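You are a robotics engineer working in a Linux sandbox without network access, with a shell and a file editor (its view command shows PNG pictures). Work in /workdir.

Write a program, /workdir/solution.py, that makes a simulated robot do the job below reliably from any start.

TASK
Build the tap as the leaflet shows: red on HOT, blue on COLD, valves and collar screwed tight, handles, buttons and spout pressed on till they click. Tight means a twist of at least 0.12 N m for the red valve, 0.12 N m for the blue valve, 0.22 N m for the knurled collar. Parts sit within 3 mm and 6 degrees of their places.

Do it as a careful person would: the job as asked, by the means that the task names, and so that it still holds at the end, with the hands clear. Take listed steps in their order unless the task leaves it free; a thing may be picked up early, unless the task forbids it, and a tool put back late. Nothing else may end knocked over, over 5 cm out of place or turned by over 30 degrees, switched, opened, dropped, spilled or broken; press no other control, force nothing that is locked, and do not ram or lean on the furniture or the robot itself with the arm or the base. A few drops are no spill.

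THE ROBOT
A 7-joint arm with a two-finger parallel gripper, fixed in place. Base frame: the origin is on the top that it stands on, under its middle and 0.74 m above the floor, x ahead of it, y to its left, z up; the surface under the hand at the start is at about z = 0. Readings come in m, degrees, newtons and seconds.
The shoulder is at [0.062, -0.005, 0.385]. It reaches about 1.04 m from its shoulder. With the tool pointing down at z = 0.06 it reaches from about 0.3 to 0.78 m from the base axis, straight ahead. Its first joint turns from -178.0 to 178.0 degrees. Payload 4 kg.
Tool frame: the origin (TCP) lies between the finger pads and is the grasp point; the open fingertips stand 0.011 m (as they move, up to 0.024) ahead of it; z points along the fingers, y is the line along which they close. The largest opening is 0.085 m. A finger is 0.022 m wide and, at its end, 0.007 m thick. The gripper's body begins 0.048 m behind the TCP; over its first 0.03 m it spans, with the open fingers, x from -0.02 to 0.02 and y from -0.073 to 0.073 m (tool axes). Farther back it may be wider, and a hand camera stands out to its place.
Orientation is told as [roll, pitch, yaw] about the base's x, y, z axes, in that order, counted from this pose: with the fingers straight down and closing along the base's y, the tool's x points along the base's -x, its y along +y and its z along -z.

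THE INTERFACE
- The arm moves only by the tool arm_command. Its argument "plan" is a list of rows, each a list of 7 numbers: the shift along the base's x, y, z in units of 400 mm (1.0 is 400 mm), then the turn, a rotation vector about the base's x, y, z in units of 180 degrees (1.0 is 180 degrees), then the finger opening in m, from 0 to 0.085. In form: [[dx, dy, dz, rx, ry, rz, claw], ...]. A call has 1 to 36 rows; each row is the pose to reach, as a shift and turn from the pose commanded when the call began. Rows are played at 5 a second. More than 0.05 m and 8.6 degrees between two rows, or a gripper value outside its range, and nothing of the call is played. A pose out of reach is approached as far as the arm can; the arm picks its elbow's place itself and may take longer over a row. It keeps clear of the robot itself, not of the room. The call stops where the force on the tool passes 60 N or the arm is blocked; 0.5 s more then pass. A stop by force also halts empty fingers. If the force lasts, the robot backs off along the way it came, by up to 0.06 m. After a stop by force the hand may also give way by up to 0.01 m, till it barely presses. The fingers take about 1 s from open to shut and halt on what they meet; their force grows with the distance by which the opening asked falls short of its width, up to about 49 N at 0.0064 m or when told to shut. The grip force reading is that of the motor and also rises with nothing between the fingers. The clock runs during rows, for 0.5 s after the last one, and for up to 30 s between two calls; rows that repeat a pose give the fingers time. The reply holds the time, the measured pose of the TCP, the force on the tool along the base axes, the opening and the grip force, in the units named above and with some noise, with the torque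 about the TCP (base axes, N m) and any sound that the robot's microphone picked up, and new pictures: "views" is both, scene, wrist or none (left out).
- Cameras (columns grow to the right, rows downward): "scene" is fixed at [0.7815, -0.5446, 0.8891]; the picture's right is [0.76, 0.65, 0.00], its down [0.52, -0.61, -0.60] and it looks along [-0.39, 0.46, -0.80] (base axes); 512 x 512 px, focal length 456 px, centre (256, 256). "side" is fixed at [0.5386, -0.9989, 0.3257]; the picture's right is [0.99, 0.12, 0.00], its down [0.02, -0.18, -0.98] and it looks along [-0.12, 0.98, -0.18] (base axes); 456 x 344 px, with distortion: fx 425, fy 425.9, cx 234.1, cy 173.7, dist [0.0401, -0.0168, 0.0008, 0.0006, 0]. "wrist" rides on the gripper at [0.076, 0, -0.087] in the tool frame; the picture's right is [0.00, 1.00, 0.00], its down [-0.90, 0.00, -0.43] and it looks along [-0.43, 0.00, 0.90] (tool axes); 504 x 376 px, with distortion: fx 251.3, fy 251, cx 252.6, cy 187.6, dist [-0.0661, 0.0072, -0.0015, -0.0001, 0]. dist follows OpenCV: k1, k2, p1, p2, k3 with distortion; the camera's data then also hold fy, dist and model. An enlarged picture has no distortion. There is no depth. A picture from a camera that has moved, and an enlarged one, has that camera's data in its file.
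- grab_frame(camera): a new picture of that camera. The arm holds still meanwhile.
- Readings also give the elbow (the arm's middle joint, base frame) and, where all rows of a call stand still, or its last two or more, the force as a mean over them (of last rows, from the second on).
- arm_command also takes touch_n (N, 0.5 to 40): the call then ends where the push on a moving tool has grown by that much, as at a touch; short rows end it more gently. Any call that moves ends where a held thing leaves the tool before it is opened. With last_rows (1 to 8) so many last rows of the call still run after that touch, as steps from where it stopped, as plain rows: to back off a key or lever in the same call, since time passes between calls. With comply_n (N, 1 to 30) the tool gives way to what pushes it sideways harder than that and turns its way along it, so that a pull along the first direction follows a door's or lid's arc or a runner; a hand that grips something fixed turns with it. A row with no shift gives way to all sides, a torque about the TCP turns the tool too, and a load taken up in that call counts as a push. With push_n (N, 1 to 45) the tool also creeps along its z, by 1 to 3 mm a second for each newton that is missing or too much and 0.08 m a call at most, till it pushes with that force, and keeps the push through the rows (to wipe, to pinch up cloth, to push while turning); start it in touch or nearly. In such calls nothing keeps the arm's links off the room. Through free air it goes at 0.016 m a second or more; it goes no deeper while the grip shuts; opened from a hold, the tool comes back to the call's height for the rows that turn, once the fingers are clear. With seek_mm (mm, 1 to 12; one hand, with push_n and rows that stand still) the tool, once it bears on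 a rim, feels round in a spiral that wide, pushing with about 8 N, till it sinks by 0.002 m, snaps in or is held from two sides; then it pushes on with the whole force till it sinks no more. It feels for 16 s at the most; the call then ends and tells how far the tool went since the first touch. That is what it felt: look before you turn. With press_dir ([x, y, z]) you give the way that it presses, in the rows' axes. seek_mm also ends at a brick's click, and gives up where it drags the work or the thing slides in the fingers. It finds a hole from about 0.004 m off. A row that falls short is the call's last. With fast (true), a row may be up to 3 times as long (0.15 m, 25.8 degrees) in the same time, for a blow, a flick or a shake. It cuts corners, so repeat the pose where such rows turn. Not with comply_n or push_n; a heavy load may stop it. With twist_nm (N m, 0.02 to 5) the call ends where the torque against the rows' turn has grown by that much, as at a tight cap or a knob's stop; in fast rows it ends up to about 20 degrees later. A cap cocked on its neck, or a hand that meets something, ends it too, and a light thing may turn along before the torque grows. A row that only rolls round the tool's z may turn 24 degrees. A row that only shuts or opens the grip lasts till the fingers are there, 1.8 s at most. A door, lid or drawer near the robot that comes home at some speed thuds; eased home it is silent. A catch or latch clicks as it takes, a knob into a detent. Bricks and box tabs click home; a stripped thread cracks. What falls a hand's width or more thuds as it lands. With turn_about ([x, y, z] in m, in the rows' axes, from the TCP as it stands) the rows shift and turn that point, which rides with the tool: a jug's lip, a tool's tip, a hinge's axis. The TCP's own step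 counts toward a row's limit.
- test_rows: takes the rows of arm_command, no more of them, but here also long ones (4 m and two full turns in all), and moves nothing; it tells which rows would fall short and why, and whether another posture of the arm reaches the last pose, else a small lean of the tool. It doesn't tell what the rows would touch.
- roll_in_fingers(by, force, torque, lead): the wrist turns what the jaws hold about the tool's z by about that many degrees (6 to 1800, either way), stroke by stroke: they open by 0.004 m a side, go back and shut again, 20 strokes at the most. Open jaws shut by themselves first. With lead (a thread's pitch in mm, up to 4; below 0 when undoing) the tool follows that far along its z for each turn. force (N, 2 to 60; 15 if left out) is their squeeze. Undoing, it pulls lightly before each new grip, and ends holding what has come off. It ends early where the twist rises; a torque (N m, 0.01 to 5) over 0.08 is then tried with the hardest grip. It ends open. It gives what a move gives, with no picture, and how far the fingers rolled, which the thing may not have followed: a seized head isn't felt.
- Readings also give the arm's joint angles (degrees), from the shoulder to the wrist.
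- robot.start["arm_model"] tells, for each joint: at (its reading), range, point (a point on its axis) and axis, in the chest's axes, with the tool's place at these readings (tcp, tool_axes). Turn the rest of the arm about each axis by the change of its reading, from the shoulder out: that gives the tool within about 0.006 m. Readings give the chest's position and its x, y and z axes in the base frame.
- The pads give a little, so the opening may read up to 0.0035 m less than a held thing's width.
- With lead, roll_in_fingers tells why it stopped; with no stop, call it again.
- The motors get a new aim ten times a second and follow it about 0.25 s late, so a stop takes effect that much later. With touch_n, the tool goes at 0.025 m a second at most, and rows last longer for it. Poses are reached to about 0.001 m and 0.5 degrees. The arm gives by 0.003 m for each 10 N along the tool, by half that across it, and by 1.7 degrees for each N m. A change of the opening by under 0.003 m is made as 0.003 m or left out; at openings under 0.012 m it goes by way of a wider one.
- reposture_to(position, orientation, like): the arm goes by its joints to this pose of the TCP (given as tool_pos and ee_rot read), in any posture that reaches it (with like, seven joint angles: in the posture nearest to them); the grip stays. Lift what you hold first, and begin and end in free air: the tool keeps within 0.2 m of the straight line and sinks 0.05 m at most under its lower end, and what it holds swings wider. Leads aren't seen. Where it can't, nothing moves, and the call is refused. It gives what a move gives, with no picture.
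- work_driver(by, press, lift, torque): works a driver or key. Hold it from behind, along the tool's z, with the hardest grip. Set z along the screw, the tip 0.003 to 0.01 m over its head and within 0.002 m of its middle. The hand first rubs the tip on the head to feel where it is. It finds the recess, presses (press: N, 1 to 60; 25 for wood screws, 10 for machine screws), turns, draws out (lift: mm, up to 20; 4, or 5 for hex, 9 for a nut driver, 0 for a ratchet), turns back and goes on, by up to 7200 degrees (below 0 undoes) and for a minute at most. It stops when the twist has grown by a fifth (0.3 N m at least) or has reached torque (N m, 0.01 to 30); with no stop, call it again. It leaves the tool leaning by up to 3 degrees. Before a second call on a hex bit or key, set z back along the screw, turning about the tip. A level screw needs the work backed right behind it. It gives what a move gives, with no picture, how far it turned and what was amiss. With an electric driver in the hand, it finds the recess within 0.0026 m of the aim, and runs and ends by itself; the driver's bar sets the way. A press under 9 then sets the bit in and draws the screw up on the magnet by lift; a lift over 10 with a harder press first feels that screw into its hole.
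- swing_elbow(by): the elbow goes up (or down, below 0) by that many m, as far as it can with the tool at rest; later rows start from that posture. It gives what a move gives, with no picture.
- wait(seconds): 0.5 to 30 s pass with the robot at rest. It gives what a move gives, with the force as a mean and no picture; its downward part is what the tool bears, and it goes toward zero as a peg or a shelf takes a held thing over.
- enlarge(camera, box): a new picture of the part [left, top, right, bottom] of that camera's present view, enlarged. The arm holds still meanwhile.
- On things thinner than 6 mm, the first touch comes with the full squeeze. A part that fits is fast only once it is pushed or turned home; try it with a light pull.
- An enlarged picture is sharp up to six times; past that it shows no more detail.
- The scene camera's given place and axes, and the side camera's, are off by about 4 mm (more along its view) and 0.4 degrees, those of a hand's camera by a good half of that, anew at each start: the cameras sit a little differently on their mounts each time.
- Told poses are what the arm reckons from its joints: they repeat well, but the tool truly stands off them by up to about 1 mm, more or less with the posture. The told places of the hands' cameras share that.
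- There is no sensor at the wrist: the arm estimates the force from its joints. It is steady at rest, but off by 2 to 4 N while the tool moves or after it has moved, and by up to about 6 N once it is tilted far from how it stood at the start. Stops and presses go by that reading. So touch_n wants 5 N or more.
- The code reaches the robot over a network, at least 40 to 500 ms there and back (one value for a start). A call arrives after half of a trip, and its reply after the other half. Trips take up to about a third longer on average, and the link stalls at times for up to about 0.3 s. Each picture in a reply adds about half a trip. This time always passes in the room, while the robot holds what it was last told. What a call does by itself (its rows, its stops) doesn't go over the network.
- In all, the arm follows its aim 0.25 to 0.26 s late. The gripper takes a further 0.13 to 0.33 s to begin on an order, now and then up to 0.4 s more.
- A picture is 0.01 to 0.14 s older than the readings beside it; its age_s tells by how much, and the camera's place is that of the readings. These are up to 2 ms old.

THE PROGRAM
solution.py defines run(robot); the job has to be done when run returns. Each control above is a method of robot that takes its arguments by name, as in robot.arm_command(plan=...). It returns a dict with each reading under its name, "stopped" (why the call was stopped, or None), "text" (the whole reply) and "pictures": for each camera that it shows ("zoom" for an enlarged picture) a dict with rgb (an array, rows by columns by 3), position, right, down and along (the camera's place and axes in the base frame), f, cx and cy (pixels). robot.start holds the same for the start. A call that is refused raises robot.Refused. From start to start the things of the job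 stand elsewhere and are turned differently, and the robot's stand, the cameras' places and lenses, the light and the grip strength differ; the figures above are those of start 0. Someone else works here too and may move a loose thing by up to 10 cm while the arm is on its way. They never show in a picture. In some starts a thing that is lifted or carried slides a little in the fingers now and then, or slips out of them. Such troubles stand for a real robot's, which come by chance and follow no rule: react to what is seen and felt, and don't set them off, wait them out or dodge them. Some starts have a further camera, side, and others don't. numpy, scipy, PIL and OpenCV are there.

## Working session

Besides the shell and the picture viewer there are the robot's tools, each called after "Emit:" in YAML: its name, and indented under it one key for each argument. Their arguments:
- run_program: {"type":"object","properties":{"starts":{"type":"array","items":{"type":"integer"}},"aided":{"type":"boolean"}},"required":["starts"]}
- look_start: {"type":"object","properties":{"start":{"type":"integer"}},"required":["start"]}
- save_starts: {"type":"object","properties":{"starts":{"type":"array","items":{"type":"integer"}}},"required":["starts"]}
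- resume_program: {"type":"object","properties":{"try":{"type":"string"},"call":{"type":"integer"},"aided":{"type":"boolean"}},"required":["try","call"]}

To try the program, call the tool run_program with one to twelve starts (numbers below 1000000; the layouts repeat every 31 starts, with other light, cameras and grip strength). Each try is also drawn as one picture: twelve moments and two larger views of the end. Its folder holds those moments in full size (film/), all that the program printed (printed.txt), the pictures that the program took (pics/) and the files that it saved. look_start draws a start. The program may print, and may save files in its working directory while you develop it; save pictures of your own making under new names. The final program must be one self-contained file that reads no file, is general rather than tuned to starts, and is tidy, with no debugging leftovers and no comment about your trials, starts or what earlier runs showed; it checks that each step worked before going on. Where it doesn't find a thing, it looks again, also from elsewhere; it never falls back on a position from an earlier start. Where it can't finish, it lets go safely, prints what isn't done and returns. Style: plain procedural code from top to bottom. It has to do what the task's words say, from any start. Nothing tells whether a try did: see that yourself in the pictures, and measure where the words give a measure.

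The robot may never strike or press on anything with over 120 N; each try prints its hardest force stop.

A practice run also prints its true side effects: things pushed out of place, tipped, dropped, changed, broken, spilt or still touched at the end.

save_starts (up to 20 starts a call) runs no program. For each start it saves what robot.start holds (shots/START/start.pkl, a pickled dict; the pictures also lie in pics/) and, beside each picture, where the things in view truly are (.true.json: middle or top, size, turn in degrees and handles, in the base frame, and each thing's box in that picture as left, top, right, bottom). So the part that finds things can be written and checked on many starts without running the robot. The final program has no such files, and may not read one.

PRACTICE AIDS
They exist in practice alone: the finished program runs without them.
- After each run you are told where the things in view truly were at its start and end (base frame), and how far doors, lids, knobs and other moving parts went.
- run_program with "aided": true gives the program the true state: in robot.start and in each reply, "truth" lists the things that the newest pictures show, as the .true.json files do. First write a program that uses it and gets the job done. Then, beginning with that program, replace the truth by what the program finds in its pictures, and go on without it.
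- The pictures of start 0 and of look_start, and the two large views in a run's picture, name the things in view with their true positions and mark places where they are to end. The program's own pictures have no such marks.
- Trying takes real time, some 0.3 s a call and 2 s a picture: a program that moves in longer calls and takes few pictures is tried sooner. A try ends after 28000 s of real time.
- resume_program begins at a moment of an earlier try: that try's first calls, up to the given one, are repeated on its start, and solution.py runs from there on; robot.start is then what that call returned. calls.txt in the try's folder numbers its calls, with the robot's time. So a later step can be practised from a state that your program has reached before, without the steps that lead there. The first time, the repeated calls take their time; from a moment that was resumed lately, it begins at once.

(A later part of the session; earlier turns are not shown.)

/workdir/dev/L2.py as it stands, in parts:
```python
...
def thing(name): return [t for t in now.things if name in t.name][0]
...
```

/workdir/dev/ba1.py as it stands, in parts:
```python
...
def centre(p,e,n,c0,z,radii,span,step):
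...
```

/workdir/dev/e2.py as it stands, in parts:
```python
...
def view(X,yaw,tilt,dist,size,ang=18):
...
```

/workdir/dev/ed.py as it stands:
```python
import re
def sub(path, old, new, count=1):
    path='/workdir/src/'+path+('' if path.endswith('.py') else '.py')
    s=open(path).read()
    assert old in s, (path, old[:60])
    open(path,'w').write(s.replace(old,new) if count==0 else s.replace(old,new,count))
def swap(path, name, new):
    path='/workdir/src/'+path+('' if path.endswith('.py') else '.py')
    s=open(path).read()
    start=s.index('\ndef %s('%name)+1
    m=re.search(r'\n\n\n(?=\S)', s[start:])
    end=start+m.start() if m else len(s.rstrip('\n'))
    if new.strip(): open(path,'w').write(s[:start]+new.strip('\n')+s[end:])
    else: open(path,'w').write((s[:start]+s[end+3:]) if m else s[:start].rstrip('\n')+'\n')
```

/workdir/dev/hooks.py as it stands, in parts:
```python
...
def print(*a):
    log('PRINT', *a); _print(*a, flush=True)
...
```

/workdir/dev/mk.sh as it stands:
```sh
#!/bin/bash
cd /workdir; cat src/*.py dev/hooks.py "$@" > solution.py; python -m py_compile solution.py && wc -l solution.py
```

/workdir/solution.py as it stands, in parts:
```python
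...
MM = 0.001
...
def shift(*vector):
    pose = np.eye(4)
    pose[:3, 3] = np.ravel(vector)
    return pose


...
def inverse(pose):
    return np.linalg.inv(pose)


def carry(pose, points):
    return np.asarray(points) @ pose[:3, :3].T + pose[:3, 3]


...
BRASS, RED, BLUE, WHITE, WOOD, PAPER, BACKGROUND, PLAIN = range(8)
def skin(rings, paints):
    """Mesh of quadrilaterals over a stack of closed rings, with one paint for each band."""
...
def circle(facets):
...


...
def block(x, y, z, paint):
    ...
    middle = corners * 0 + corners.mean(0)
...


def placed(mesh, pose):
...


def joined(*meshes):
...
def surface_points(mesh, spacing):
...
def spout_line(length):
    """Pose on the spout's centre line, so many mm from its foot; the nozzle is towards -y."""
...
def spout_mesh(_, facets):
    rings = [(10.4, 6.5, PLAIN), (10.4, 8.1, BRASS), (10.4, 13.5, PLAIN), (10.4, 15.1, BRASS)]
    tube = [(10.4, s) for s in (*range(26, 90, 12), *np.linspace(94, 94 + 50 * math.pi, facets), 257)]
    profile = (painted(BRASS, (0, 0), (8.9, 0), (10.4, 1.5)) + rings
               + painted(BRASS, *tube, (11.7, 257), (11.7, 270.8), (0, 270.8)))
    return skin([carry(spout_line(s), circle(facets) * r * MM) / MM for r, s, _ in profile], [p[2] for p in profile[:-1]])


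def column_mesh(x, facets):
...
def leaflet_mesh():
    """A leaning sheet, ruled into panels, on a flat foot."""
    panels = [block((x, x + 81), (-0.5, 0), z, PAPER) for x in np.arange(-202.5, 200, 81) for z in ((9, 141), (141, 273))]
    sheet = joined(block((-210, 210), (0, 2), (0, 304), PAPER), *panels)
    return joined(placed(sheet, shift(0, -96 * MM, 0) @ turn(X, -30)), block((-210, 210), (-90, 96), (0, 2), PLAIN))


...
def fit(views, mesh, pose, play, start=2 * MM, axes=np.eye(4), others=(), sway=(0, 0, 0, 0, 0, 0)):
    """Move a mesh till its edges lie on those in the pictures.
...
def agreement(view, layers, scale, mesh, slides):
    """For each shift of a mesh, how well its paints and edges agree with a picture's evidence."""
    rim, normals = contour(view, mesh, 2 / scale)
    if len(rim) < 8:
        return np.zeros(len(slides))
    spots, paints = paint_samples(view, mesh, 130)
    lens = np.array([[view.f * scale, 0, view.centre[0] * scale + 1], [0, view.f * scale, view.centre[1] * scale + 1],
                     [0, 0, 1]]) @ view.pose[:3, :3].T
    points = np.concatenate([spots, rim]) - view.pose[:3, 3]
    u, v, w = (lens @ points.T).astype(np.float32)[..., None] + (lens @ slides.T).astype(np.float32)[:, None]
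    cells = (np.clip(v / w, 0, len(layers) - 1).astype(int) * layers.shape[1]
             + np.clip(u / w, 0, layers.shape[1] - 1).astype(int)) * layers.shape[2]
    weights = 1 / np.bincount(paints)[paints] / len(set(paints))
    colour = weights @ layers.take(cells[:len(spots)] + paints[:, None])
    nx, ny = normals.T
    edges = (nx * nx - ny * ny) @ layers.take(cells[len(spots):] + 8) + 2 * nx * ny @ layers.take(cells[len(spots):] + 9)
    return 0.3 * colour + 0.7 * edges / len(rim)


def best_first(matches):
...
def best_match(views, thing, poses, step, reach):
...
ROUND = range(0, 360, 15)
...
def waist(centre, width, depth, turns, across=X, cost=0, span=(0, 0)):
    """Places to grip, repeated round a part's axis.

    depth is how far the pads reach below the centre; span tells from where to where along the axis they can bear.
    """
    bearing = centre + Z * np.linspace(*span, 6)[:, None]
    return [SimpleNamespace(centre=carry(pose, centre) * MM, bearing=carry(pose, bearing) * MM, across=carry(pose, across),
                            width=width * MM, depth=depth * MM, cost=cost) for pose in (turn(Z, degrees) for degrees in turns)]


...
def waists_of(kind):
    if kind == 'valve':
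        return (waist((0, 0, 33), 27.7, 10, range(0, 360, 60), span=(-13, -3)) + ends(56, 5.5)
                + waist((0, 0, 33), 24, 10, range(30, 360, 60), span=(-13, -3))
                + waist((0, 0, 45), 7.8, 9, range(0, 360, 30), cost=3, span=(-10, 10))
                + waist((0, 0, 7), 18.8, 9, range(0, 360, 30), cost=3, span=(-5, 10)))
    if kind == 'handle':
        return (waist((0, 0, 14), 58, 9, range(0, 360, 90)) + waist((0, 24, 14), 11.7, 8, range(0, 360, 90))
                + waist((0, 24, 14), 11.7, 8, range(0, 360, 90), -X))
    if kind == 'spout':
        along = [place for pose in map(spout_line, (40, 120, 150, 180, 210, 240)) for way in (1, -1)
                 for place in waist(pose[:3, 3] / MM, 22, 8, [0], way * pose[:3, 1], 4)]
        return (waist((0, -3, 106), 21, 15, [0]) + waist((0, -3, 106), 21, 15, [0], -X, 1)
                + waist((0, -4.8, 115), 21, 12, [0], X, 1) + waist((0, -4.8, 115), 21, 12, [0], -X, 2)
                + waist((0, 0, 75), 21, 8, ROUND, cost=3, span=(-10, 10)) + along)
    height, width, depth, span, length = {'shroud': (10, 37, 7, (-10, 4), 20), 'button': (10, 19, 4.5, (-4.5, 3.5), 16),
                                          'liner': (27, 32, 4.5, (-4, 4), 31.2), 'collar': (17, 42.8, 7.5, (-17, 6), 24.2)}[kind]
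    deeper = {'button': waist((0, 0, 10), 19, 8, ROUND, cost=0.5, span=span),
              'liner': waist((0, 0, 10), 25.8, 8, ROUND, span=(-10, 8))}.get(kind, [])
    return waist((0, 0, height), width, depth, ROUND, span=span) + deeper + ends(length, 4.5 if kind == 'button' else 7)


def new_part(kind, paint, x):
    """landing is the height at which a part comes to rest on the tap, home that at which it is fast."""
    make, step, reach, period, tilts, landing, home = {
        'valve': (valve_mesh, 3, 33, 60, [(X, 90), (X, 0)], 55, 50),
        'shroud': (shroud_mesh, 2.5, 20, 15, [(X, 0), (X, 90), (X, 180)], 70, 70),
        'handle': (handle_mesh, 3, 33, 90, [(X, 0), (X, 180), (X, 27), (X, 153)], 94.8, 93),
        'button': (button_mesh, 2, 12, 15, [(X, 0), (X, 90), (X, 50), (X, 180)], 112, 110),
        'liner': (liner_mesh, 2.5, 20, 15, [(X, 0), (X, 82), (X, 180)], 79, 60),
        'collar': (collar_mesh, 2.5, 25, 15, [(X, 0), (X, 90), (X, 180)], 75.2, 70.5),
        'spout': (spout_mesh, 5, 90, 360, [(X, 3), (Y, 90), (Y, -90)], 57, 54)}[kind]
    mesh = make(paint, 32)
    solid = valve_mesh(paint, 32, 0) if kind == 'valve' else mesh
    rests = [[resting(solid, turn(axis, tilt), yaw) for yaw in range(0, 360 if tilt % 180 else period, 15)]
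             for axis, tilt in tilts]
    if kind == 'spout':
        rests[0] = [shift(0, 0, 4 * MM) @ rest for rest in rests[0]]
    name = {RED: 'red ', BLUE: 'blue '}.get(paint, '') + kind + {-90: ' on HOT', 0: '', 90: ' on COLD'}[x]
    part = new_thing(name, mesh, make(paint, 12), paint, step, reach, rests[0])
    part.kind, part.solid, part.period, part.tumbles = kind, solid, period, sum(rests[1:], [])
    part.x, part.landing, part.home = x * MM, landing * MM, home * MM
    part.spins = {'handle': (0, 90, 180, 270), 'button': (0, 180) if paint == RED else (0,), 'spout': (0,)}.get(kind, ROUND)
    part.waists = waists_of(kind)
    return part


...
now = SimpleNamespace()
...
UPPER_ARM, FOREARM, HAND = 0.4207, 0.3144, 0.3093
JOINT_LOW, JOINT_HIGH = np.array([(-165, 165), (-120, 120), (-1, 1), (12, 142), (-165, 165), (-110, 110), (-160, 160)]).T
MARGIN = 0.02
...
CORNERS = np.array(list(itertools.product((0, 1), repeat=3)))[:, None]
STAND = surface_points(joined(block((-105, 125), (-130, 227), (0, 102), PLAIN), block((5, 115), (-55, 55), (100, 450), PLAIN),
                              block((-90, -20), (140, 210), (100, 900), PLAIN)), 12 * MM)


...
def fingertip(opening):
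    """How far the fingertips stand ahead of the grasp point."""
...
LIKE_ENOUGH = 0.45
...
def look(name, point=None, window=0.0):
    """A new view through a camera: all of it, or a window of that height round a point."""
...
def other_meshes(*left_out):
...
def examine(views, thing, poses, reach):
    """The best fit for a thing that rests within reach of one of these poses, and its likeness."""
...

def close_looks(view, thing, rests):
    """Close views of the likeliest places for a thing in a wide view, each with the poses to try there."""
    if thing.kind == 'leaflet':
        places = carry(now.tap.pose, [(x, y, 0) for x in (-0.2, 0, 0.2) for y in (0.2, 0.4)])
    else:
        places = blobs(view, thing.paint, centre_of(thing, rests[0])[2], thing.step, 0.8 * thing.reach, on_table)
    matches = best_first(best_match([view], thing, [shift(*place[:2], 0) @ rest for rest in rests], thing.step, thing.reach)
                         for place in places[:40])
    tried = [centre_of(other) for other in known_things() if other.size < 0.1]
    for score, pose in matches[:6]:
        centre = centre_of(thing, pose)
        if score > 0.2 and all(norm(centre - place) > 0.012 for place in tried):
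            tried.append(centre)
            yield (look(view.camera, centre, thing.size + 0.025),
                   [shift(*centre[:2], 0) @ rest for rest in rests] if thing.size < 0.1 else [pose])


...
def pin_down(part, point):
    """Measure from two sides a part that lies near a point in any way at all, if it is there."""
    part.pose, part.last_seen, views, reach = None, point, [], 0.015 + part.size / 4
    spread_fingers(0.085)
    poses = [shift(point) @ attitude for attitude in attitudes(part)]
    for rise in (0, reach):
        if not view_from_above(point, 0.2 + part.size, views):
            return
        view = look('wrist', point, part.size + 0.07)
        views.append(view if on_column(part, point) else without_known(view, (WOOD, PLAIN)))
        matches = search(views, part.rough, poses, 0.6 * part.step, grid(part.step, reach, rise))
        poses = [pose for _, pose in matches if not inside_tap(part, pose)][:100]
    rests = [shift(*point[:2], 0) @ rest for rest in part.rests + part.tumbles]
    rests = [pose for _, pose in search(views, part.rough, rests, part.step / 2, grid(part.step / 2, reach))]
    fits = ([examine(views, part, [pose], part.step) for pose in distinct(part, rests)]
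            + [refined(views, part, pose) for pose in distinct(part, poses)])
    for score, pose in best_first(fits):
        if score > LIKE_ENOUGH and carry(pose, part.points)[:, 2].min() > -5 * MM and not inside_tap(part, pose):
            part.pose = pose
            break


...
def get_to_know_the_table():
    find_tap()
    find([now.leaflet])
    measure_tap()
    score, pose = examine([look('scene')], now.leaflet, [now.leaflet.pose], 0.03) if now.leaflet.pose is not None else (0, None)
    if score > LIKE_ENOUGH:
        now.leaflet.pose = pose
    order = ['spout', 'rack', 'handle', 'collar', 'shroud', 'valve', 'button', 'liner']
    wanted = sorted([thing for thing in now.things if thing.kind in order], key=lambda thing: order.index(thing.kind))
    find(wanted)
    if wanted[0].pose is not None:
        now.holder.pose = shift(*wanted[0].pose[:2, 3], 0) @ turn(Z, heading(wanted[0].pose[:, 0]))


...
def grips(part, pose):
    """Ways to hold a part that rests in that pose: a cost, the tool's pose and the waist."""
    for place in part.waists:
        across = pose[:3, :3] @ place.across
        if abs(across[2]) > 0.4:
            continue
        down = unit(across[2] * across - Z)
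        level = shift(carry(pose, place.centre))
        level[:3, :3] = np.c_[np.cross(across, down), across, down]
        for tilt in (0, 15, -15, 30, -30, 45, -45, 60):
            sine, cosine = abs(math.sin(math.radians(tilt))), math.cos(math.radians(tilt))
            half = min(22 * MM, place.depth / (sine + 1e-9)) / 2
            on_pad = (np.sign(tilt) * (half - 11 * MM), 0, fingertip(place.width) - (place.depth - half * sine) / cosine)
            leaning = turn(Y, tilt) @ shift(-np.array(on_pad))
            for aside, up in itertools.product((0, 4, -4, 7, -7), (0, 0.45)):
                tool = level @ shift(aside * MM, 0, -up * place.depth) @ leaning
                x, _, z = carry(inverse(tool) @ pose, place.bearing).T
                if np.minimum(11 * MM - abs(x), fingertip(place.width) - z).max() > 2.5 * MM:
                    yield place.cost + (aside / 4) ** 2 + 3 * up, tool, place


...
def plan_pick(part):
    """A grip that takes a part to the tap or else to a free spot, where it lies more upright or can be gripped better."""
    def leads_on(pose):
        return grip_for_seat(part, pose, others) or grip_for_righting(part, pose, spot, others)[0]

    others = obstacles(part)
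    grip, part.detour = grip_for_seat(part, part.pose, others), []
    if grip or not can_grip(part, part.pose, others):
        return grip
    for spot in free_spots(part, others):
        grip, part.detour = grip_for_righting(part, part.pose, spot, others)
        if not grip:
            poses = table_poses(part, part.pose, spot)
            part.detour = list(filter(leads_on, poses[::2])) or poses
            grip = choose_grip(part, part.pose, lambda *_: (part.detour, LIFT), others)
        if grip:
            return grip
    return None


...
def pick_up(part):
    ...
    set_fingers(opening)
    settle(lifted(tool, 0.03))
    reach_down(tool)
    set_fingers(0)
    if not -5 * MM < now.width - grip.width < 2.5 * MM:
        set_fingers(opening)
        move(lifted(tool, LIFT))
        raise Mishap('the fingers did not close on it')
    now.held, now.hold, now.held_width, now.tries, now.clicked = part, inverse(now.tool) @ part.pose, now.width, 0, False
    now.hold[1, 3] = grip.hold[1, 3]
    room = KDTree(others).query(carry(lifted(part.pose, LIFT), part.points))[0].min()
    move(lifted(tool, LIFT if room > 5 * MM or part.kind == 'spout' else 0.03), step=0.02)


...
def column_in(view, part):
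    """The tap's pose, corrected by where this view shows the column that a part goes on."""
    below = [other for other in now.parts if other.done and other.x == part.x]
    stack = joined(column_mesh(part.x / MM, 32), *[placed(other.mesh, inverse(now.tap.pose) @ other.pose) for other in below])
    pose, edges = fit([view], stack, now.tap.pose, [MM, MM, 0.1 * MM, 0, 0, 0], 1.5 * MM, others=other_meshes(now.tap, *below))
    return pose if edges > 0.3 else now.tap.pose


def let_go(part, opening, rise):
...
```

```bash
cd /workdir && cat > /tmp/e1.py <<'EOF'
exec(open('/workdir/dev/ed.py').read())
sub('a_geo', """    return skin([carry(spout_line(s), circle(facets) * r * MM) / MM for r, s, _ in profile], [p[2] for p in profile[:-1]])""",
"""    return skin([carry(spout_line(s), circle(facets) * r * MM) / MM for r, s, _ in profile],
                [p[2] for p in profile[:-1]])""")
sub('a_geo', """    panels = [block((x, x + 81), (-0.5, 0), z, PAPER) for x in np.arange(-202.5, 200, 81) for z in ((9, 141), (141, 273))]""",
"""    panels = [block((x, x + 81), (-0.5, 0), z, PAPER)
              for x in np.arange(-202.5, 200, 81) for z in ((9, 141), (141, 273))]""")
sub('b_see', """    edges = (nx * nx - ny * ny) @ layers.take(cells[len(spots):] + 8) + 2 * nx * ny @ layers.take(cells[len(spots):] + 9)""",
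"""    on_rim = cells[len(spots):]
    edges = (nx * nx - ny * ny) @ layers.take(on_rim + 8) + 2 * nx * ny @ layers.take(on_rim + 9)""")
sub('c_things', """    return [SimpleNamespace(centre=carry(pose, centre) * MM, bearing=carry(pose, bearing) * MM, across=carry(pose, across),
                            width=width * MM, depth=depth * MM, cost=cost) for pose in (turn(Z, degrees) for degrees in turns)]""",
"""    return [SimpleNamespace(centre=carry(pose, centre) * MM, bearing=carry(pose, bearing) * MM,
                            across=carry(pose, across), width=width * MM, depth=depth * MM, cost=cost)
            for pose in (turn(Z, degrees) for degrees in turns)]""")
sub('c_things', """    height, width, depth, span, length = {'shroud': (10, 37, 7, (-10, 4), 20), 'button': (10, 19, 4.5, (-4.5, 3.5), 16),
                                          'liner': (27, 32, 4.5, (-4, 4), 31.2), 'collar': (17, 42.8, 7.5, (-17, 6), 24.2)}[kind]""",
"""    height, width, depth, span, length = {
        'shroud': (10, 37, 7, (-10, 4), 20),
        'button': (10, 19, 4.5, (-4.5, 3.5), 16),
        'liner': (27, 32, 4.5, (-4, 4), 31.2),
        'collar': (17, 42.8, 7.5, (-17, 6), 24.2)}[kind]""")
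sub('c_things', """    part.spins = {'handle': (0, 90, 180, 270), 'button': (0, 180) if paint == RED else (0,), 'spout': (0,)}.get(kind, ROUND)""",
"""    part.spins = {'handle': (0, 90, 180, 270), 'button': (0, 180) if paint == RED else (0,),
                  'spout': (0,)}.get(kind, ROUND)""")
sub('d_arm', """JOINT_LOW, JOINT_HIGH = np.array([(-165, 165), (-120, 120), (-1, 1), (12, 142), (-165, 165), (-110, 110), (-160, 160)]).T""",
"""JOINT_LOW = np.array([-165, -120, -1, 12, -165, -110, -160])
JOINT_HIGH = np.array([165, 120, 1, 142, 165, 110, 160])""")
sub('d_arm', """STAND = surface_points(joined(block((-105, 125), (-130, 227), (0, 102), PLAIN), block((5, 115), (-55, 55), (100, 450), PLAIN),
""", """STAND = surface_points(joined(block((-105, 125), (-130, 227), (0, 102), PLAIN),
                              block((5, 115), (-55, 55), (100, 450), PLAIN),
""")
sub('e_look', """    matches = best_first(best_match([view], thing, [shift(*place[:2], 0) @ rest for rest in rests], thing.step, thing.reach)
                         for place in places[:40])""",
"""    matches = best_first(best_match([view], thing, moved_to(place, rests), thing.step, thing.reach)
                         for place in places[:40])""")
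sub('e_look', """            yield (look(view.camera, centre, thing.size + 0.025),
                   [shift(*centre[:2], 0) @ rest for rest in rests] if thing.size < 0.1 else [pose])""",
"""            yield look(view.camera, centre, thing.size + 0.025), moved_to(centre, rests) if thing.size < 0.1 else [pose]""")
sub('e_look', """    rests = [shift(*point[:2], 0) @ rest for rest in part.rests + part.tumbles]
""", """    rests = moved_to(point, part.rests + part.tumbles)
""")
sub('e_look', """def close_looks(view, thing, rests):""", '''def moved_to(place, rests):
    return [shift(*place[:2], 0) @ rest for rest in rests]


def close_looks(view, thing, rests):''')
sub('e_look', """    score, pose = examine([look('scene')], now.leaflet, [now.leaflet.pose], 0.03) if now.leaflet.pose is not None else (0, None)
    if score > LIKE_ENOUGH:
        now.leaflet.pose = pose
""", """    if now.leaflet.pose is not None:
        score, pose = examine([look('scene')], now.leaflet, [now.leaflet.pose], 0.03)
        if score > LIKE_ENOUGH:
            now.leaflet.pose = pose
""")
sub('f_plan', """            on_pad = (np.sign(tilt) * (half - 11 * MM), 0, fingertip(place.width) - (place.depth - half * sine) / cosine)
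""", """            behind_tips = (place.depth - half * sine) / cosine
            on_pad = (np.sign(tilt) * (half - 11 * MM), 0, fingertip(place.width) - behind_tips)
""")
sub('f_plan', '''    """A grip that takes a part to the tap or else to a free spot, where it lies more upright or can be gripped better."""''',
'''    """A grip that takes a part to the tap, or else to a free spot where it lies more upright or is easier to grip."""''')
sub('g_job', """    now.held, now.hold, now.held_width, now.tries, now.clicked = part, inverse(now.tool) @ part.pose, now.width, 0, False
""", """    now.held, now.hold, now.held_width = part, inverse(now.tool) @ part.pose, now.width
    now.tries, now.clicked = 0, False
""")
sub('g_job', """    stack = joined(column_mesh(part.x / MM, 32), *[placed(other.mesh, inverse(now.tap.pose) @ other.pose) for other in below])
    pose, edges = fit([view], stack, now.tap.pose, [MM, MM, 0.1 * MM, 0, 0, 0], 1.5 * MM, others=other_meshes(now.tap, *below))
""", """    stack = joined(column_mesh(part.x / MM, 32),
                   *[placed(other.mesh, inverse(now.tap.pose) @ other.pose) for other in below])
    pose, edges = fit([view], stack, now.tap.pose, [MM, MM, 0.1 * MM, 0, 0, 0], 1.5 * MM,
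                      others=other_meshes(now.tap, *below))
""")
EOF
python /tmp/e1.py && awk 'length>120{print FILENAME": "FNR": "length}' src/*.py; diff -r old/src_044 src | grep -c '^[<>]'; cat src/*.py > solution.py; python - <<'EOF'
import ast,sys,builtins
src=open('/workdir/solution.py').read()
t=ast.parse(src)
# unused top-level names / undefined names
defined={}
for n in t.body:
    if isinstance(n,(ast.FunctionDef,ast.ClassDef)): defined[n.name]=n.lineno
    elif isinstance(n,ast.Assign):
        for x in ast.walk(n.targets[0]):
            if isinstance(x,ast.Name): defined[x.id]=n.lineno
    elif isinstance(n,(ast.Import,ast.ImportFrom)):
        for a in n.names: defined[(a.asname or a.name).split('.')[0]]=n.lineno
used={x.id for x in ast.walk(t) if isinstance(x,ast.Name) and isinstance(x.ctx,ast.Load)}
print('unused',[k for k in defined if k not in used])
import symtable
def walk(s):
    for sym in s.get_symbols():
        if sym.is_global() and sym.is_referenced() and sym.get_name() not in defined and not hasattr(builtins,sym.get_name()): print('undefined',s.get_name(),sym.get_name())
        if s.get_type()=='function' and sym.is_local() and not sym.is_referenced() and not sym.is_parameter() and sym.get_name()!='_' and not any(sym.get_name() in [y.get_name() for y in c.get_symbols()] for c in s.get_children()): print('unused local',s.get_name(),sym.get_name())
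    for c in s.get_children(): walk(c)
walk(symtable.symtable(src,'s','exec'))
EOF
cat dev/hooks.py | head -80; cat dev/sum.sh
```

```text
62
unused []
unused local handle_mesh arm
unused local paint_samples spacing
unused local colour_match values
unused local waist bearing
unused local new_part axis
unused local arm_boxes forearm
unused local find_in facing
unused local refined degrees
unused local find_tap labels
unused local find_tap view
unused local measure_tap outwards
unused local measure_tap side
unused local measure_tap tilt
unused local table_poses change
unused local slides_for own
unused local slides_for tree
unused local plan_drag jams_in_bore
unused local plan_drag cost
unused local measure_hold pads
unused local stand_over above


# ======== development hooks
import time as _time, pickle as _pickle, os as _os
from PIL import Image as _Image
np.set_printoptions(precision=4, suppress=True, linewidth=200)
_D = SimpleNamespace(t0=_time.time(), c0=_time.process_time(), sim=0.0, n=0, calls=0, save=True)
def log(*a):
    with open('log.txt', 'a') as f:
        _print('[%4d c%-3d r%-4d cpu%-3d]' % (_D.sim, _D.calls, _time.time() - _D.t0, _time.process_time() - _D.c0), *a, file=f)
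_print = print
def print(*a):
    log('PRINT', *a); _print(*a, flush=True)
def _p(pose):
    if now.tap.pose is not None: pose = inverse(now.tap.pose) @ pose
    return '(%.1f %.1f %.1f | yaw %.1f tilt %.1f)' % (*(pose[:3, 3] / MM), heading(pose[:, 0]), angle_between(pose[:3, 2], Z))
def _overlay(view, mesh, others, tag):
    im = np.ascontiguousarray(view.rgb).copy()
    pts, n = contour(view, mesh, 4, joined(view.arm, *others))
    if len(pts):
        uv = pixels(view, pts); o, w = edge_offsets(view, uv, n, 1.0)
        for (u, v), ww in zip(uv, w):
            cv2.circle(im, (int((u - .5) * 16), int((v - .5) * 16)), 8, (0, 255, 0) if ww > 0.4 else (255, 0, 255), -1, cv2.LINE_AA, 4)
    cv2.putText(im, tag, (4, 14), 0, 0.45, (0, 0, 0), 3); cv2.putText(im, tag, (4, 14), 0, 0.45, (255, 255, 0), 1)
    _D.n += 1
    _Image.fromarray(im).save('fit_%03d.jpg' % _D.n, quality=88)
def _wrap(name, after=None, before=None):
    f = globals().get(name)
    if f is None: return
    def g(*a, **k):
        if before: before(*a, **k)
        r = f(*a, **k)
        if after: after(r, *a, **k)
        return r
    globals()[name] = g
def _cmd(_, control, aim=None, **k):
    r = _D.reply; _D.sim = r['time']; _D.calls += 1
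    extra = {a: b for a, b in k.items() if a not in ('plan', 'position', 'orientation', 'like')}
    notes = [l for l in r['text'].split('\n') if l.split(':')[0] not in ('time', 'tool_pos', 'ee_rot', 'force', 'ft_torque', 'gripper_width', 'finger_force', 'joint angles', 'elbow', 'chest position', 'chest axes', 'mean force') and not l.startswith('joints allow')]
    log('   .', control[:5], len(k.get('plan', [])), _p(now.tool @ turn(X, 180)), 'w%.1f' % (now.width / MM), 'F', now.force, 'J', np.round(now.joints).astype(int), extra or '', '>> ' + ' | '.join(notes) if notes else '')
_wrap('command', _cmd)
_wrap('take_readings', None, lambda r: setattr(_D, 'reply', r))
def _look(r, *a, **k):
    _D.calls += 1; r.number = _D.calls
    if r.camera == 'wrist':
        m = inverse(now.cameras['wrist'].mount @ now.cameras['wrist'].fix) @ inverse(now.tool) @ r.pose
        log('      look', np.round(m[:3, 3] / MM, 1), np.round(turn_between(np.eye(4), m), 2))
_wrap('look', _look)
def _fit(r, views, mesh, pose, play, start=0, axes=None, others=(), sway=None):
    if _D.save:
        for v in views: _overlay(v, placed(mesh, r[0]), others, 'c%d e%.2f' % (v.number, r[1]))
    d = inverse(pose) @ r[0]
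    log('      fit #%d c%d edges %.2f moved' % (_D.n, views[0].number, r[1]), np.round((carry(r[0], middle_of(mesh)) - carry(pose, middle_of(mesh))) / MM, 1), np.round(turn_between(pose, r[0]), 1))
_wrap('fit', _fit)
_wrap('likeness', lambda r, views, thing, *a, **k: log('    like', views[0].camera, thing.name, '%.2f' % r[0], _p(r[1])))
_wrap('ink_share', lambda r, *a: log('    ink %.3f' % r))
_wrap('letter_turn', lambda r, *a: log('    letter', r))
_wrap('correct_camera', lambda r, views, *a: log('  camera', views[0].camera, now.cameras[views[0].camera].fix[:3, 3] / MM, turn_between(np.eye(4), now.cameras[views[0].camera].fix), 'tap', now.tap.pose[:3, 3], heading(now.tap.pose[:, 0]), now.tap.pose[:3, 2]))
_wrap('find_in', lambda r, camera, wanted, *a: log('  find_in', camera, 'missing:', [t.name for t in wanted if t.pose is None]))
def _known(*a):
    for t in now.things:
        log('  KNOWN', t.name, None if t.pose is None else (centre_of(t), round(heading(t.pose[:, 0]), 1), _p(t.pose)))
_wrap('get_to_know_the_table', _known)
def _dump(tag):
    _pickle.dump({k: v for k, v in vars(now).items() if k != 'robot'}, open('state_%s_c%d.pkl' % (tag, _D.calls), 'wb'))

_wrap('install', lambda r, part: log('=== end', part.name, part.done), lambda part: (_dump('%02d' % [p.name for p in now.parts].index(part.name)), log('=== install', part.name)))
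def _grip(r, part):
    if not r: return log('  plan', part.name, 'NO GRIP')
    t = part.pose @ inverse(r.hold)
    log('  plan', part.name, 'tool', _p(t @ turn(X, 180)), 'camup %.2f' % t[2, 0], 'width', r.width, 'open', r.opening, 'J', np.round(r.joints), 'detour' if part.detour else '')
_wrap('plan_pick', _grip)
_wrap('measure_hold', lambda r, *a: log('  hold', np.round(now.hold[:3, 3] / MM, 1), np.round(now.hold[:3, 2], 3)), lambda *a: log('  hold before', np.round(now.hold[:3, 3] / MM, 1), np.round(now.hold[:3, 2], 3)))
_wrap('inspect', lambda r, part: log('  INSPECT', part.name, _p(part.pose)))
_wrap('let_go', None, lambda part, *a: log('  LETGO', part.name, _p(now.tool @ now.hold)))
_wrap('fasten', lambda r, part: log('  FASTEN', part.name, r, _p(part.pose)))
def _resume(robot, path):
    now.robot = _Proxy(robot)
    fresh = {t.name: t for t in (*new_fixtures(), *new_parts())}
    vars(now).update(_pickle.load(open(path, 'rb'))); now.repeats = 0; now.dice = np.random.default_rng(0)
#!/bin/bash
# short view of a run's log
f=$(ls -d /workdir/runs/$1*|head -1)/log.txt
grep -E "=== install|plan |PRINT|INSPECT|FASTEN|LETGO|REFUSED|heard|left the tool|PINNED|FIND AGAIN|DROP" $f | sed -E 's/ r[0-9]+ +cpu[0-9]+ *//; s/ +/ /g' | cut -c1-${2:-170}
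```

```bash
cd /workdir && dev/mk.sh
```

```text
2006 solution.py
```

Emit:
run_program:
  starts: [73,74,75,76,77,93,94,95,96,97,98,99]

```text
start 73: the program ran to its end; ended at 1170 s after 431 calls; force stops 0; side effects: none; picture: runs/045_start73/film.png
truly, at the start (base frame, m): valve shroud middle [0.543, 0.353, 0.01], turned -100.0 degrees; valve shroud middle [0.442, 0.245, 0.01], turned 32.0 degrees; white spout liner middle [0.327, -0.116, 0.016], turned -67.0 degrees; red valve middle [0.262, 0.069, 0.012], turned -176.0 degrees; red cross handle middle [0.693, 0.313, 0.011], turned 153.0 degrees; red index button middle [0.715, 0.174, 0.008], turned -55.0 degrees; blue valve middle [0.659, 0.077, 0.012], turned 35.0 degrees; blue cross handle middle [0.89, 0.431, 0.011], turned 20.0 degrees; blue index button middle [0.56, 0.083, 0.008], turned -107.0 degrees; knurled collar middle [0.859, 0.229, 0.012], turned 13.0 degrees; swan neck spout middle [0.349, 0.005, 0.081], turned 45.0 degrees; leaflet middle [0.291, 0.368, 0.133], turned 54.0 degrees
truly, at the end (base frame, m): valve shroud middle [0.46, 0.12, 0.08], turned -85.0 degrees; valve shroud middle [0.587, 0.248, 0.08], turned 56.0 degrees; white spout liner middle [0.524, 0.184, 0.076], turned -54.0 degrees; red valve middle [0.46, 0.12, 0.078], turned -150.0 degrees; red cross handle middle [0.46, 0.12, 0.104], turned 135.0 degrees; red index button middle [0.46, 0.12, 0.118], turned 42.0 degrees; blue valve middle [0.587, 0.248, 0.078], turned 15.0 degrees; blue cross handle middle [0.587, 0.248, 0.104], turned 45.0 degrees; blue index button middle [0.587, 0.248, 0.118], turned 45.0 degrees; knurled collar middle [0.523, 0.184, 0.083], turned -22.0 degrees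; swan neck spout middle [0.559, 0.149, 0.131], turned 45.0 degrees; leaflet middle [0.291, 0.368, 0.133], turned 54.0 degrees
red valve on HOT: it is not where it was
The tap is built.
real 1245

start 74: the program ran to its end; ended at 999 s after 388 calls; force stops 0; side effects: none; picture: runs/045_start74/film.png
truly, at the start (base frame, m): valve shroud middle [0.595, 0.32, 0.01], turned -88.0 degrees; valve shroud middle [0.808, -0.028, 0.01], turned 50.0 degrees; white spout liner middle [0.542, 0.142, 0.016], turned -149.0 degrees; red valve middle [0.408, 0.163, 0.012], turned 43.0 degrees; red cross handle middle [0.756, 0.109, 0.011], turned 4.0 degrees; red index button middle [0.407, -0.043, 0.008], turned 101.0 degrees; blue valve middle [0.415, 0.336, 0.012], turned 103.0 degrees; blue cross handle middle [0.679, 0.312, 0.011], turned 37.0 degrees; blue index button middle [0.862, 0.156, 0.008], turned 32.0 degrees; knurled collar middle [0.653, 0.013, 0.012], turned -176.0 degrees; swan neck spout middle [0.35, 0.207, 0.081], turned 0.0 degrees
truly, at the end (base frame, m): valve shroud middle [0.511, 0.21, 0.08], turned -59.0 degrees; valve shroud middle [0.691, 0.21, 0.08], turned 60.0 degrees; white spout liner middle [0.6, 0.21, 0.076], turned -160.0 degrees; red valve middle [0.51, 0.21, 0.078], turned 45.0 degrees; red cross handle middle [0.51, 0.21, 0.104], turned 0.0 degrees; red index button middle [0.51, 0.21, 0.118], turned 178.0 degrees; blue valve middle [0.69, 0.21, 0.078], turned 15.0 degrees; blue cross handle middle [0.69, 0.21, 0.104], turned 0.0 degrees; blue index button middle [0.69, 0.21, 0.118], turned -1.0 degrees; knurled collar middle [0.6, 0.21, 0.083], turned -148.0 degrees; swan neck spout middle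 [0.6, 0.16, 0.131], turned 0.0 degrees; leaflet middle [0.677, 0.482, 0.133], turned -3.0 degrees
blue valve on COLD: it is not where it was
The tap is built.
real 1091

start 75: the program ran to its end; ended at 996 s after 393 calls; force stops 0; side effects: none; picture: runs/045_start75/film.png
truly, at the start (base frame, m): valve shroud middle [0.627, -0.128, 0.01], turned -35.0 degrees; valve shroud middle [0.581, -0.422, 0.01], turned -42.0 degrees; white spout liner middle [0.581, 0.074, 0.016], turned 176.0 degrees; red valve middle [0.61, -0.213, 0.012], turned 145.0 degrees; red cross handle middle [0.358, 0.002, 0.011], turned -78.0 degrees; red index button middle [0.662, -0.298, 0.008], turned -170.0 degrees; blue valve middle [0.761, -0.249, 0.012], turned -170.0 degrees; blue cross handle middle [0.258, -0.271, 0.011], turned 44.0 degrees; blue index button middle [0.276, -0.116, 0.008], turned 83.0 degrees; knurled collar middle [0.444, -0.147, 0.012], turned -15.0 degrees; swan neck spout middle [0.738, -0.465, 0.081], turned 135.0 degrees
truly, at the end (base frame, m): valve shroud middle [0.623, -0.354, 0.08], turned -11.0 degrees; valve shroud middle [0.495, -0.227, 0.08], turned -40.0 degrees; white spout liner middle [0.559, -0.29, 0.076], turned 112.0 degrees; red valve middle [0.622, -0.354, 0.078], turned 90.0 degrees; red cross handle middle [0.622, -0.354, 0.104], turned -45.0 degrees; red index button middle [0.622, -0.354, 0.118], turned -44.0 degrees; blue valve middle [0.495, -0.226, 0.078], turned -180.0 degrees; blue cross handle middle [0.495, -0.226, 0.104], turned 45.0 degrees; blue index button middle [0.495, -0.226, 0.118], turned 137.0 degrees; knurled collar middle [0.559, -0.29, 0.083], turned -16.0 degrees;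 swan neck spout middle [0.594, -0.254, 0.131], turned 135.0 degrees; leaflet middle [0.404, -0.528, 0.133], turned 147.0 degrees
The tap is built.
real 1086

start 76: the program ran to its end; ended at 1104 s after 448 calls; force stops 0; side effects: none; picture: runs/045_start76/film.png
truly, at the start (base frame, m): valve shroud middle [0.491, 0.255, 0.01], turned -89.0 degrees; valve shroud middle [0.765, 0.165, 0.01], turned 166.0 degrees; white spout liner middle [0.388, 0.221, 0.016], turned 1.0 degrees; red valve middle [0.264, 0.1, 0.012], turned -17.0 degrees; red cross handle middle [0.645, 0.332, 0.011], turned -13.0 degrees; red index button middle [0.835, 0.206, 0.008], turned 10.0 degrees; blue valve middle [0.567, 0.114, 0.012], turned -180.0 degrees; blue cross handle middle [0.719, 0.399, 0.011], turned 94.0 degrees; blue index button middle [0.604, 0.508, 0.008], turned 30.0 degrees; knurled collar middle [0.734, 0.263, 0.012], turned -92.0 degrees; swan neck spout middle [0.313, -0.031, 0.081], turned 45.0 degrees; leaflet middle [0.318, 0.373, 0.133], turned 42.0 degrees
truly, at the end (base frame, m): valve shroud middle [0.424, 0.085, 0.08], turned -165.0 degrees; valve shroud middle [0.552, 0.211, 0.08], turned -160.0 degrees; white spout liner middle [0.488, 0.149, 0.076], turned -20.0 degrees; red valve middle [0.424, 0.085, 0.078], turned -15.0 degrees; red cross handle middle [0.424, 0.085, 0.104], turned -45.0 degrees; red index button middle [0.424, 0.085, 0.118], turned 45.0 degrees; blue valve middle [0.552, 0.212, 0.078], turned -134.0 degrees; blue cross handle middle [0.552, 0.212, 0.104], turned 45.0 degrees; blue index button middle [0.552, 0.212, 0.118], turned 44.0 degrees; knurled collar middle [0.488, 0.148, 0.083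], turned -61.0 degrees; swan neck spout middle [0.523, 0.113, 0.131], turned 45.0 degrees; leaflet middle [0.318, 0.373, 0.133], turned 42.0 degrees
red valve on HOT: it is not where it was
blue handle on COLD: the fingers met something on the way down
The tap is built.
real 1237

start 77: the program ran to its end; ended at 916 s after 401 calls; force stops 0; side effects: none; picture: runs/045_start77/film.png
truly, at the start (base frame, m): valve shroud middle [0.833, 0.337, 0.01], turned -155.0 degrees; valve shroud middle [0.397, 0.044, 0.01], turned -61.0 degrees; white spout liner middle [0.767, 0.193, 0.016], turned -38.0 degrees; red valve middle [0.407, 0.246, 0.013], turned -79.0 degrees; red cross handle middle [0.457, 0.342, 0.011], turned -141.0 degrees; red index button middle [0.67, 0.312, 0.008], turned 53.0 degrees; blue valve middle [0.623, 0.19, 0.012], turned -15.0 degrees; blue cross handle middle [0.55, 0.444, 0.011], turned 162.0 degrees; blue index button middle [0.679, 0.09, 0.008], turned 137.0 degrees; knurled collar middle [0.525, 0.126, 0.012], turned 178.0 degrees; swan neck spout middle [0.313, 0.04, 0.081], turned 45.0 degrees
truly, at the end (base frame, m): valve shroud middle [0.425, 0.156, 0.08], turned -69.0 degrees; valve shroud middle [0.552, 0.283, 0.08], turned -81.0 degrees; white spout liner middle [0.488, 0.22, 0.076], turned -63.0 degrees; red valve middle [0.424, 0.156, 0.078], turned 179.0 degrees; red cross handle middle [0.424, 0.156, 0.104], turned -135.0 degrees; red index button middle [0.424, 0.156, 0.118], turned 44.0 degrees; blue valve middle [0.551, 0.283, 0.078], turned 74.0 degrees; blue cross handle middle [0.551, 0.283, 0.104], turned 135.0 degrees; blue index button middle [0.551, 0.283, 0.118],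 turned 45.0 degrees; knurled collar middle [0.488, 0.219, 0.083], turned -166.0 degrees; swan neck spout middle [0.523, 0.184, 0.131], turned 45.0 degrees; leaflet middle [0.295, 0.464, 0.133], turned 33.0 degrees
liner: it is not where it was
The tap is built.
real 1001

start 93: the program ran to its end; ended at 975 s after 415 calls; force stops 0; side effects: none; picture: runs/045_start93/film.png
truly, at the start (base frame, m): valve shroud middle [0.418, -0.153, 0.01], turned -159.0 degrees; valve shroud middle [0.288, -0.113, 0.01], turned -117.0 degrees; white spout liner middle [0.334, -0.201, 0.016], turned -24.0 degrees; red valve middle [0.366, 0.033, 0.012], turned -64.0 degrees; red cross handle middle [0.722, -0.199, 0.011], turned 116.0 degrees; red index button middle [0.493, 0.077, 0.008], turned -177.0 degrees; blue valve middle [0.319, 0.221, 0.012], turned 71.0 degrees; blue cross handle middle [0.528, -0.276, 0.011], turned 23.0 degrees; blue index button middle [0.61, -0.218, 0.008], turned -176.0 degrees; knurled collar middle [0.63, -0.271, 0.012], turned -135.0 degrees; swan neck spout middle [0.323, 0.111, 0.081], turned -45.0 degrees; leaflet middle [0.738, 0.111, 0.133], turned -33.0 degrees
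truly, at the end (base frame, m): valve shroud middle [0.439, 0.0, 0.08], turned -143.0 degrees; valve shroud middle [0.566, -0.127, 0.08], turned -89.0 degrees; white spout liner middle [0.502, -0.063, 0.076], turned -4.0 degrees; red valve middle [0.438, 0.0, 0.078], turned -15.0 degrees; red cross handle middle [0.438, 0.0, 0.104], turned 135.0 degrees; red index button middle [0.438, 0.0, 0.118], turned 135.0 degrees; blue valve middle [0.566, -0.127, 0.078], turned -180.0 degrees; blue cross handle middle [0.566, -0.127, 0.104], turned 45.0 degrees; blue index button middle [0.566, -0.127, 0.118], turned -46.0 degrees; knurled collar middle [0.502, -0.064, 0.083], turned -120.0 degrees; swan neck spout middle [0.467, -0.099, 0.131], turned -45.0 degrees; leaflet middle [0.738, 0.111, 0.133], turned -33.0 degrees
The tap is built.
real 1175

start 94: the program ran to its end; ended at 983 s after 435 calls; force stops 0; side effects: none; picture: runs/045_start94/film.png
truly, at the start (base frame, m): valve shroud middle [0.612, 0.256, 0.01], turned 6.0 degrees; valve shroud middle [0.255, 0.379, 0.01], turned -46.0 degrees; white spout liner middle [0.728, 0.17, 0.016], turned -52.0 degrees; red valve middle [0.399, 0.375, 0.013], turned -76.0 degrees; red cross handle middle [0.554, 0.387, 0.011], turned -115.0 degrees; red index button middle [0.297, 0.241, 0.008], turned 153.0 degrees; blue valve middle [0.485, 0.23, 0.012], turned -89.0 degrees; blue cross handle middle [0.568, 0.174, 0.011], turned -105.0 degrees; blue index button middle [0.595, 0.092, 0.008], turned 26.0 degrees; knurled collar middle [0.366, 0.191, 0.012], turned -8.0 degrees; swan neck spout middle [0.15, 0.307, 0.081], turned 0.0 degrees
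truly, at the end (base frame, m): valve shroud middle [0.311, 0.309, 0.08], turned 54.0 degrees; valve shroud middle [0.49, 0.311, 0.08], turned -45.0 degrees; white spout liner middle [0.4, 0.31, 0.075], turned -73.0 degrees; red valve middle [0.31, 0.31, 0.078], turned -164.0 degrees; red cross handle middle [0.31, 0.31, 0.104], turned -90.0 degrees; red index button middle [0.31, 0.31, 0.118], turned 179.0 degrees; blue valve middle [0.49, 0.31, 0.078], turned 166.0 degrees; blue cross handle middle [0.49, 0.31, 0.104], turned -90.0 degrees; blue index button middle [0.49, 0.31, 0.118], turned -1.0 degrees; knurled collar middle [0.4, 0.31, 0.083], turned 19.0 degrees; swan neck spout middle [0.4, 0.26, 0.131], turned 0.0 degrees; leaflet middle [0.465, 0.588, 0.133], turned 2.0 degrees
blue valve on COLD: it is not where it was
The tap is built.
real 1138

start 95: the program ran to its end; ended at 978 s after 397 calls; force stops 0; side effects: none; picture: runs/045_start95/film.png
truly, at the start (base frame, m): valve shroud middle [0.7, 0.107, 0.01], turned 97.0 degrees; valve shroud middle [0.498, -0.183, 0.01], turned -170.0 degrees; white spout liner middle [0.386, 0.066, 0.016], turned -62.0 degrees; red valve middle [0.543, -0.238, 0.012], turned -87.0 degrees; red cross handle middle [0.74, 0.192, 0.011], turned -132.0 degrees; red index button middle [0.609, 0.249, 0.008], turned -55.0 degrees; blue valve middle [0.526, -0.017, 0.012], turned -66.0 degrees; blue cross handle middle [0.797, 0.028, 0.011], turned 121.0 degrees; blue index button middle [0.567, -0.088, 0.008], turned -7.0 degrees; knurled collar middle [0.707, 0.303, 0.012], turned 105.0 degrees; swan neck spout middle [0.278, -0.137, 0.081], turned 45.0 degrees; leaflet middle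 [0.317, 0.24, 0.133], turned 45.0 degrees
truly, at the end (base frame, m): valve shroud middle [0.516, 0.106, 0.08], turned 69.0 degrees; valve shroud middle [0.389, -0.021, 0.08], turned -176.0 degrees; white spout liner middle [0.453, 0.043, 0.076], turned -72.0 degrees; red valve middle [0.389, -0.021, 0.078], turned -15.0 degrees; red cross handle middle [0.389, -0.021, 0.104], turned 135.0 degrees; red index button middle [0.389, -0.021, 0.118], turned 47.0 degrees; blue valve middle [0.516, 0.106, 0.078], turned -15.0 degrees; blue cross handle middle [0.516, 0.106, 0.104], turned 135.0 degrees; blue index button middle [0.516, 0.106, 0.118], turned 45.0 degrees; knurled collar middle [0.453, 0.043, 0.083], turned 109.0 degrees; swan neck spout middle [0.488, 0.007, 0.131], turned 45.0 degrees; leaflet middle [0.317, 0.24, 0.133], turned 45.0 degrees
The tap is built.
real 1117

start 96: the program ran to its end; ended at 1101 s after 445 calls; force stops 0; side effects: none; picture: runs/045_start96/film.png
truly, at the start (base frame, m): valve shroud middle [0.65, 0.143, 0.01], turned -94.0 degrees; valve shroud middle [0.93, 0.114, 0.01], turned -148.0 degrees; white spout liner middle [0.524, 0.276, 0.016], turned 42.0 degrees; red valve middle [0.613, -0.178, 0.012], turned 103.0 degrees; red cross handle middle [0.593, 0.334, 0.011], turned 58.0 degrees; red index button middle [0.682, 0.333, 0.008], turned 125.0 degrees; blue valve middle [0.377, 0.077, 0.012], turned -35.0 degrees; blue cross handle middle [0.464, 0.222, 0.011], turned 8.0 degrees; blue index button middle [0.729, 0.253, 0.008], turned -79.0 degrees; knurled collar middle [0.638, 0.396, 0.012], turned -142.0 degrees; swan neck spout middle [0.349, -0.066, 0.081], turned 45.0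 degrees
truly, at the end (base frame, m): valve shroud middle [0.587, 0.177, 0.08], turned -91.0 degrees; valve shroud middle [0.459, 0.05, 0.08], turned -59.0 degrees; white spout liner middle [0.524, 0.113, 0.076], turned 20.0 degrees; red valve middle [0.46, 0.049, 0.078], turned -150.0 degrees; red cross handle middle [0.46, 0.049, 0.104], turned 45.0 degrees; red index button middle [0.46, 0.049, 0.118], turned 46.0 degrees; blue valve middle [0.587, 0.177, 0.078], turned 76.0 degrees; blue cross handle middle [0.587, 0.177, 0.104], turned -45.0 degrees; blue index button middle [0.587, 0.177, 0.118], turned 44.0 degrees; knurled collar middle [0.523, 0.113, 0.083], turned 172.0 degrees; swan neck spout middle [0.558, 0.077, 0.131], turned 44.0 degrees; leaflet middle [0.29, 0.314, 0.133], turned 44.0 degrees
red valve on HOT: it sits differently in the fingers
red button on HOT: the fingers met something on the way down
The tap is built.
real 1211

start 97: the program ran to its end; ended at 1012 s after 413 calls; force stops 0; side effects: none; picture: runs/045_start97/film.png
truly, at the start (base frame, m): valve shroud middle [0.816, 0.265, 0.01], turned 31.0 degrees; valve shroud middle [0.653, 0.102, 0.01], turned -90.0 degrees; white spout liner middle [0.652, 0.183, 0.016], turned 130.0 degrees; red valve middle [0.427, 0.281, 0.012], turned -57.0 degrees; red cross handle middle [0.419, -0.047, 0.011], turned 30.0 degrees; red index button middle [0.335, 0.053, 0.008], turned 81.0 degrees; blue valve middle [0.296, 0.316, 0.012], turned 145.0 degrees; blue cross handle middle [0.672, -0.023, 0.011], turned 94.0 degrees; blue index button middle [0.73, 0.158, 0.008], turned -39.0 degrees; knurled collar middle [0.727, 0.382, 0.012], turned 113.0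 degrees; swan neck spout middle [0.15, 0.207, 0.081], turned 0.0 degrees; leaflet middle [0.336, 0.513, 0.133], turned 15.0 degrees
truly, at the end (base frame, m): valve shroud middle [0.491, 0.21, 0.08], turned 86.0 degrees; valve shroud middle [0.311, 0.21, 0.08], turned -18.0 degrees; white spout liner middle [0.4, 0.21, 0.075], turned 99.0 degrees; red valve middle [0.31, 0.21, 0.078], turned -179.0 degrees; red cross handle middle [0.31, 0.21, 0.104], turned 0.0 degrees; red index button middle [0.31, 0.21, 0.118], turned 179.0 degrees; blue valve middle [0.49, 0.21, 0.078], turned 61.0 degrees; blue cross handle middle [0.49, 0.21, 0.104], turned 89.0 degrees; blue index button middle [0.49, 0.21, 0.118], turned -1.0 degrees; knurled collar middle [0.4, 0.21, 0.083], turned 55.0 degrees; swan neck spout middle [0.4, 0.16, 0.131], turned 0.0 degrees; leaflet middle [0.336, 0.513, 0.133], turned 15.0 degrees
The tap is built.
real 1160

start 98: the program ran to its end; ended at 1233 s after 500 calls; force stops 0; side effects: none; picture: runs/045_start98/film.png
truly, at the start (base frame, m): valve shroud middle [0.166, -0.25, 0.01], turned 155.0 degrees; valve shroud middle [0.408, -0.26, 0.01], turned 135.0 degrees; white spout liner middle [0.651, 0.12, 0.016], turned -89.0 degrees; red valve middle [0.372, -0.04, 0.012], turned 16.0 degrees; red cross handle middle [0.344, -0.148, 0.011], turned -39.0 degrees; red index button middle [0.411, 0.103, 0.008], turned 65.0 degrees; blue valve middle [0.533, 0.33, 0.012], turned 111.0 degrees; blue cross handle middle [0.288, 0.124, 0.011], turned 101.0 degrees; blue index button middle [0.346, 0.078, 0.008], turned 149.0 degrees; knurled collar middle [0.585, -0.038, 0.012], turned 162.0 degrees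; swan neck spout middle [0.677, 0.243, 0.081], turned -135.0 degrees; leaflet middle [0.72, -0.164, 0.133], turned -131.0 degrees
truly, at the end (base frame, m): valve shroud middle [0.438, 0.001, 0.08], turned 150.0 degrees; valve shroud middle [0.566, 0.127, 0.08], turned 126.0 degrees; white spout liner middle [0.502, 0.064, 0.075], turned -60.0 degrees; red valve middle [0.566, 0.127, 0.078], turned 61.0 degrees; red cross handle middle [0.566, 0.127, 0.104], turned -45.0 degrees; red index button middle [0.566, 0.127, 0.118], turned 44.0 degrees; blue valve middle [0.438, 0.0, 0.078], turned 149.0 degrees; blue cross handle middle [0.438, 0.0, 0.104], turned 45.0 degrees; blue index button middle [0.438, 0.0, 0.118], turned -135.0 degrees; knurled collar middle [0.502, 0.064, 0.083], turned 167.0 degrees; swan neck spout middle [0.467, 0.099, 0.131], turned -135.0 degrees; leaflet middle [0.72, -0.164, 0.133], turned -131.0 degrees
shroud on COLD: the held thing left the tool; the commanded pose is now the measured one
shroud on COLD: it slipped out of the fingers
shroud on COLD: stopped in row 3: the held thing left the tool; the commanded pose is now the measured one
shroud on COLD: it slipped out of the fingers
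spout: stopped in row 3: the held thing left the tool; the commanded pose is now the measured one
spout: it slipped out of the fingers
The tap is built.
real 1472

start 99: the program ran to its end; ended at 1102 s after 402 calls; force stops 0; side effects: none; picture: runs/045_start99/film.png
truly, at the start (base frame, m): valve shroud middle [0.373, -0.09, 0.01], turned -167.0 degrees; valve shroud middle [0.58, -0.112, 0.01], turned 49.0 degrees; white spout liner middle [0.662, -0.07, 0.016], turned -16.0 degrees; red valve middle [0.492, -0.329, 0.012], turned -121.0 degrees; red cross handle middle [0.666, -0.165, 0.011], turned 133.0 degrees; red index button middle [0.586, -0.348, 0.008], turned -145.0 degrees; blue valve middle [0.835, -0.114, 0.012], turned 130.0 degrees; blue cross handle middle [0.56, 0.048, 0.011], turned 69.0 degrees; blue index button middle [0.299, 0.159, 0.008], turned 12.0 degrees; knurled collar middle [0.364, -0.183, 0.012], turned -52.0 degrees; swan neck spout middle [0.738, -0.394, 0.081], turned 135.0 degrees
truly, at the end (base frame, m): valve shroud middle [0.495, -0.156, 0.08], turned -142.0 degrees; valve shroud middle [0.623, -0.283, 0.08], turned 87.0 degrees; white spout liner middle [0.559, -0.219, 0.076], turned -21.0 degrees; red valve middle [0.622, -0.283, 0.078], turned 15.0 degrees; red cross handle middle [0.622, -0.283, 0.104], turned 135.0 degrees; red index button middle [0.622, -0.283, 0.118], turned 135.0 degrees; blue valve middle [0.495, -0.156, 0.078], turned 16.0 degrees; blue cross handle middle [0.495, -0.156, 0.104], turned 45.0 degrees; blue index button middle [0.495, -0.156, 0.118], turned 134.0 degrees; knurled collar middle [0.559, -0.219, 0.083], turned -17.0 degrees; swan neck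 spout middle [0.594, -0.184, 0.131], turned 136.0 degrees; leaflet middle [0.34, -0.448, 0.133], turned 147.0 degrees
The tap is built.
real 1222
```

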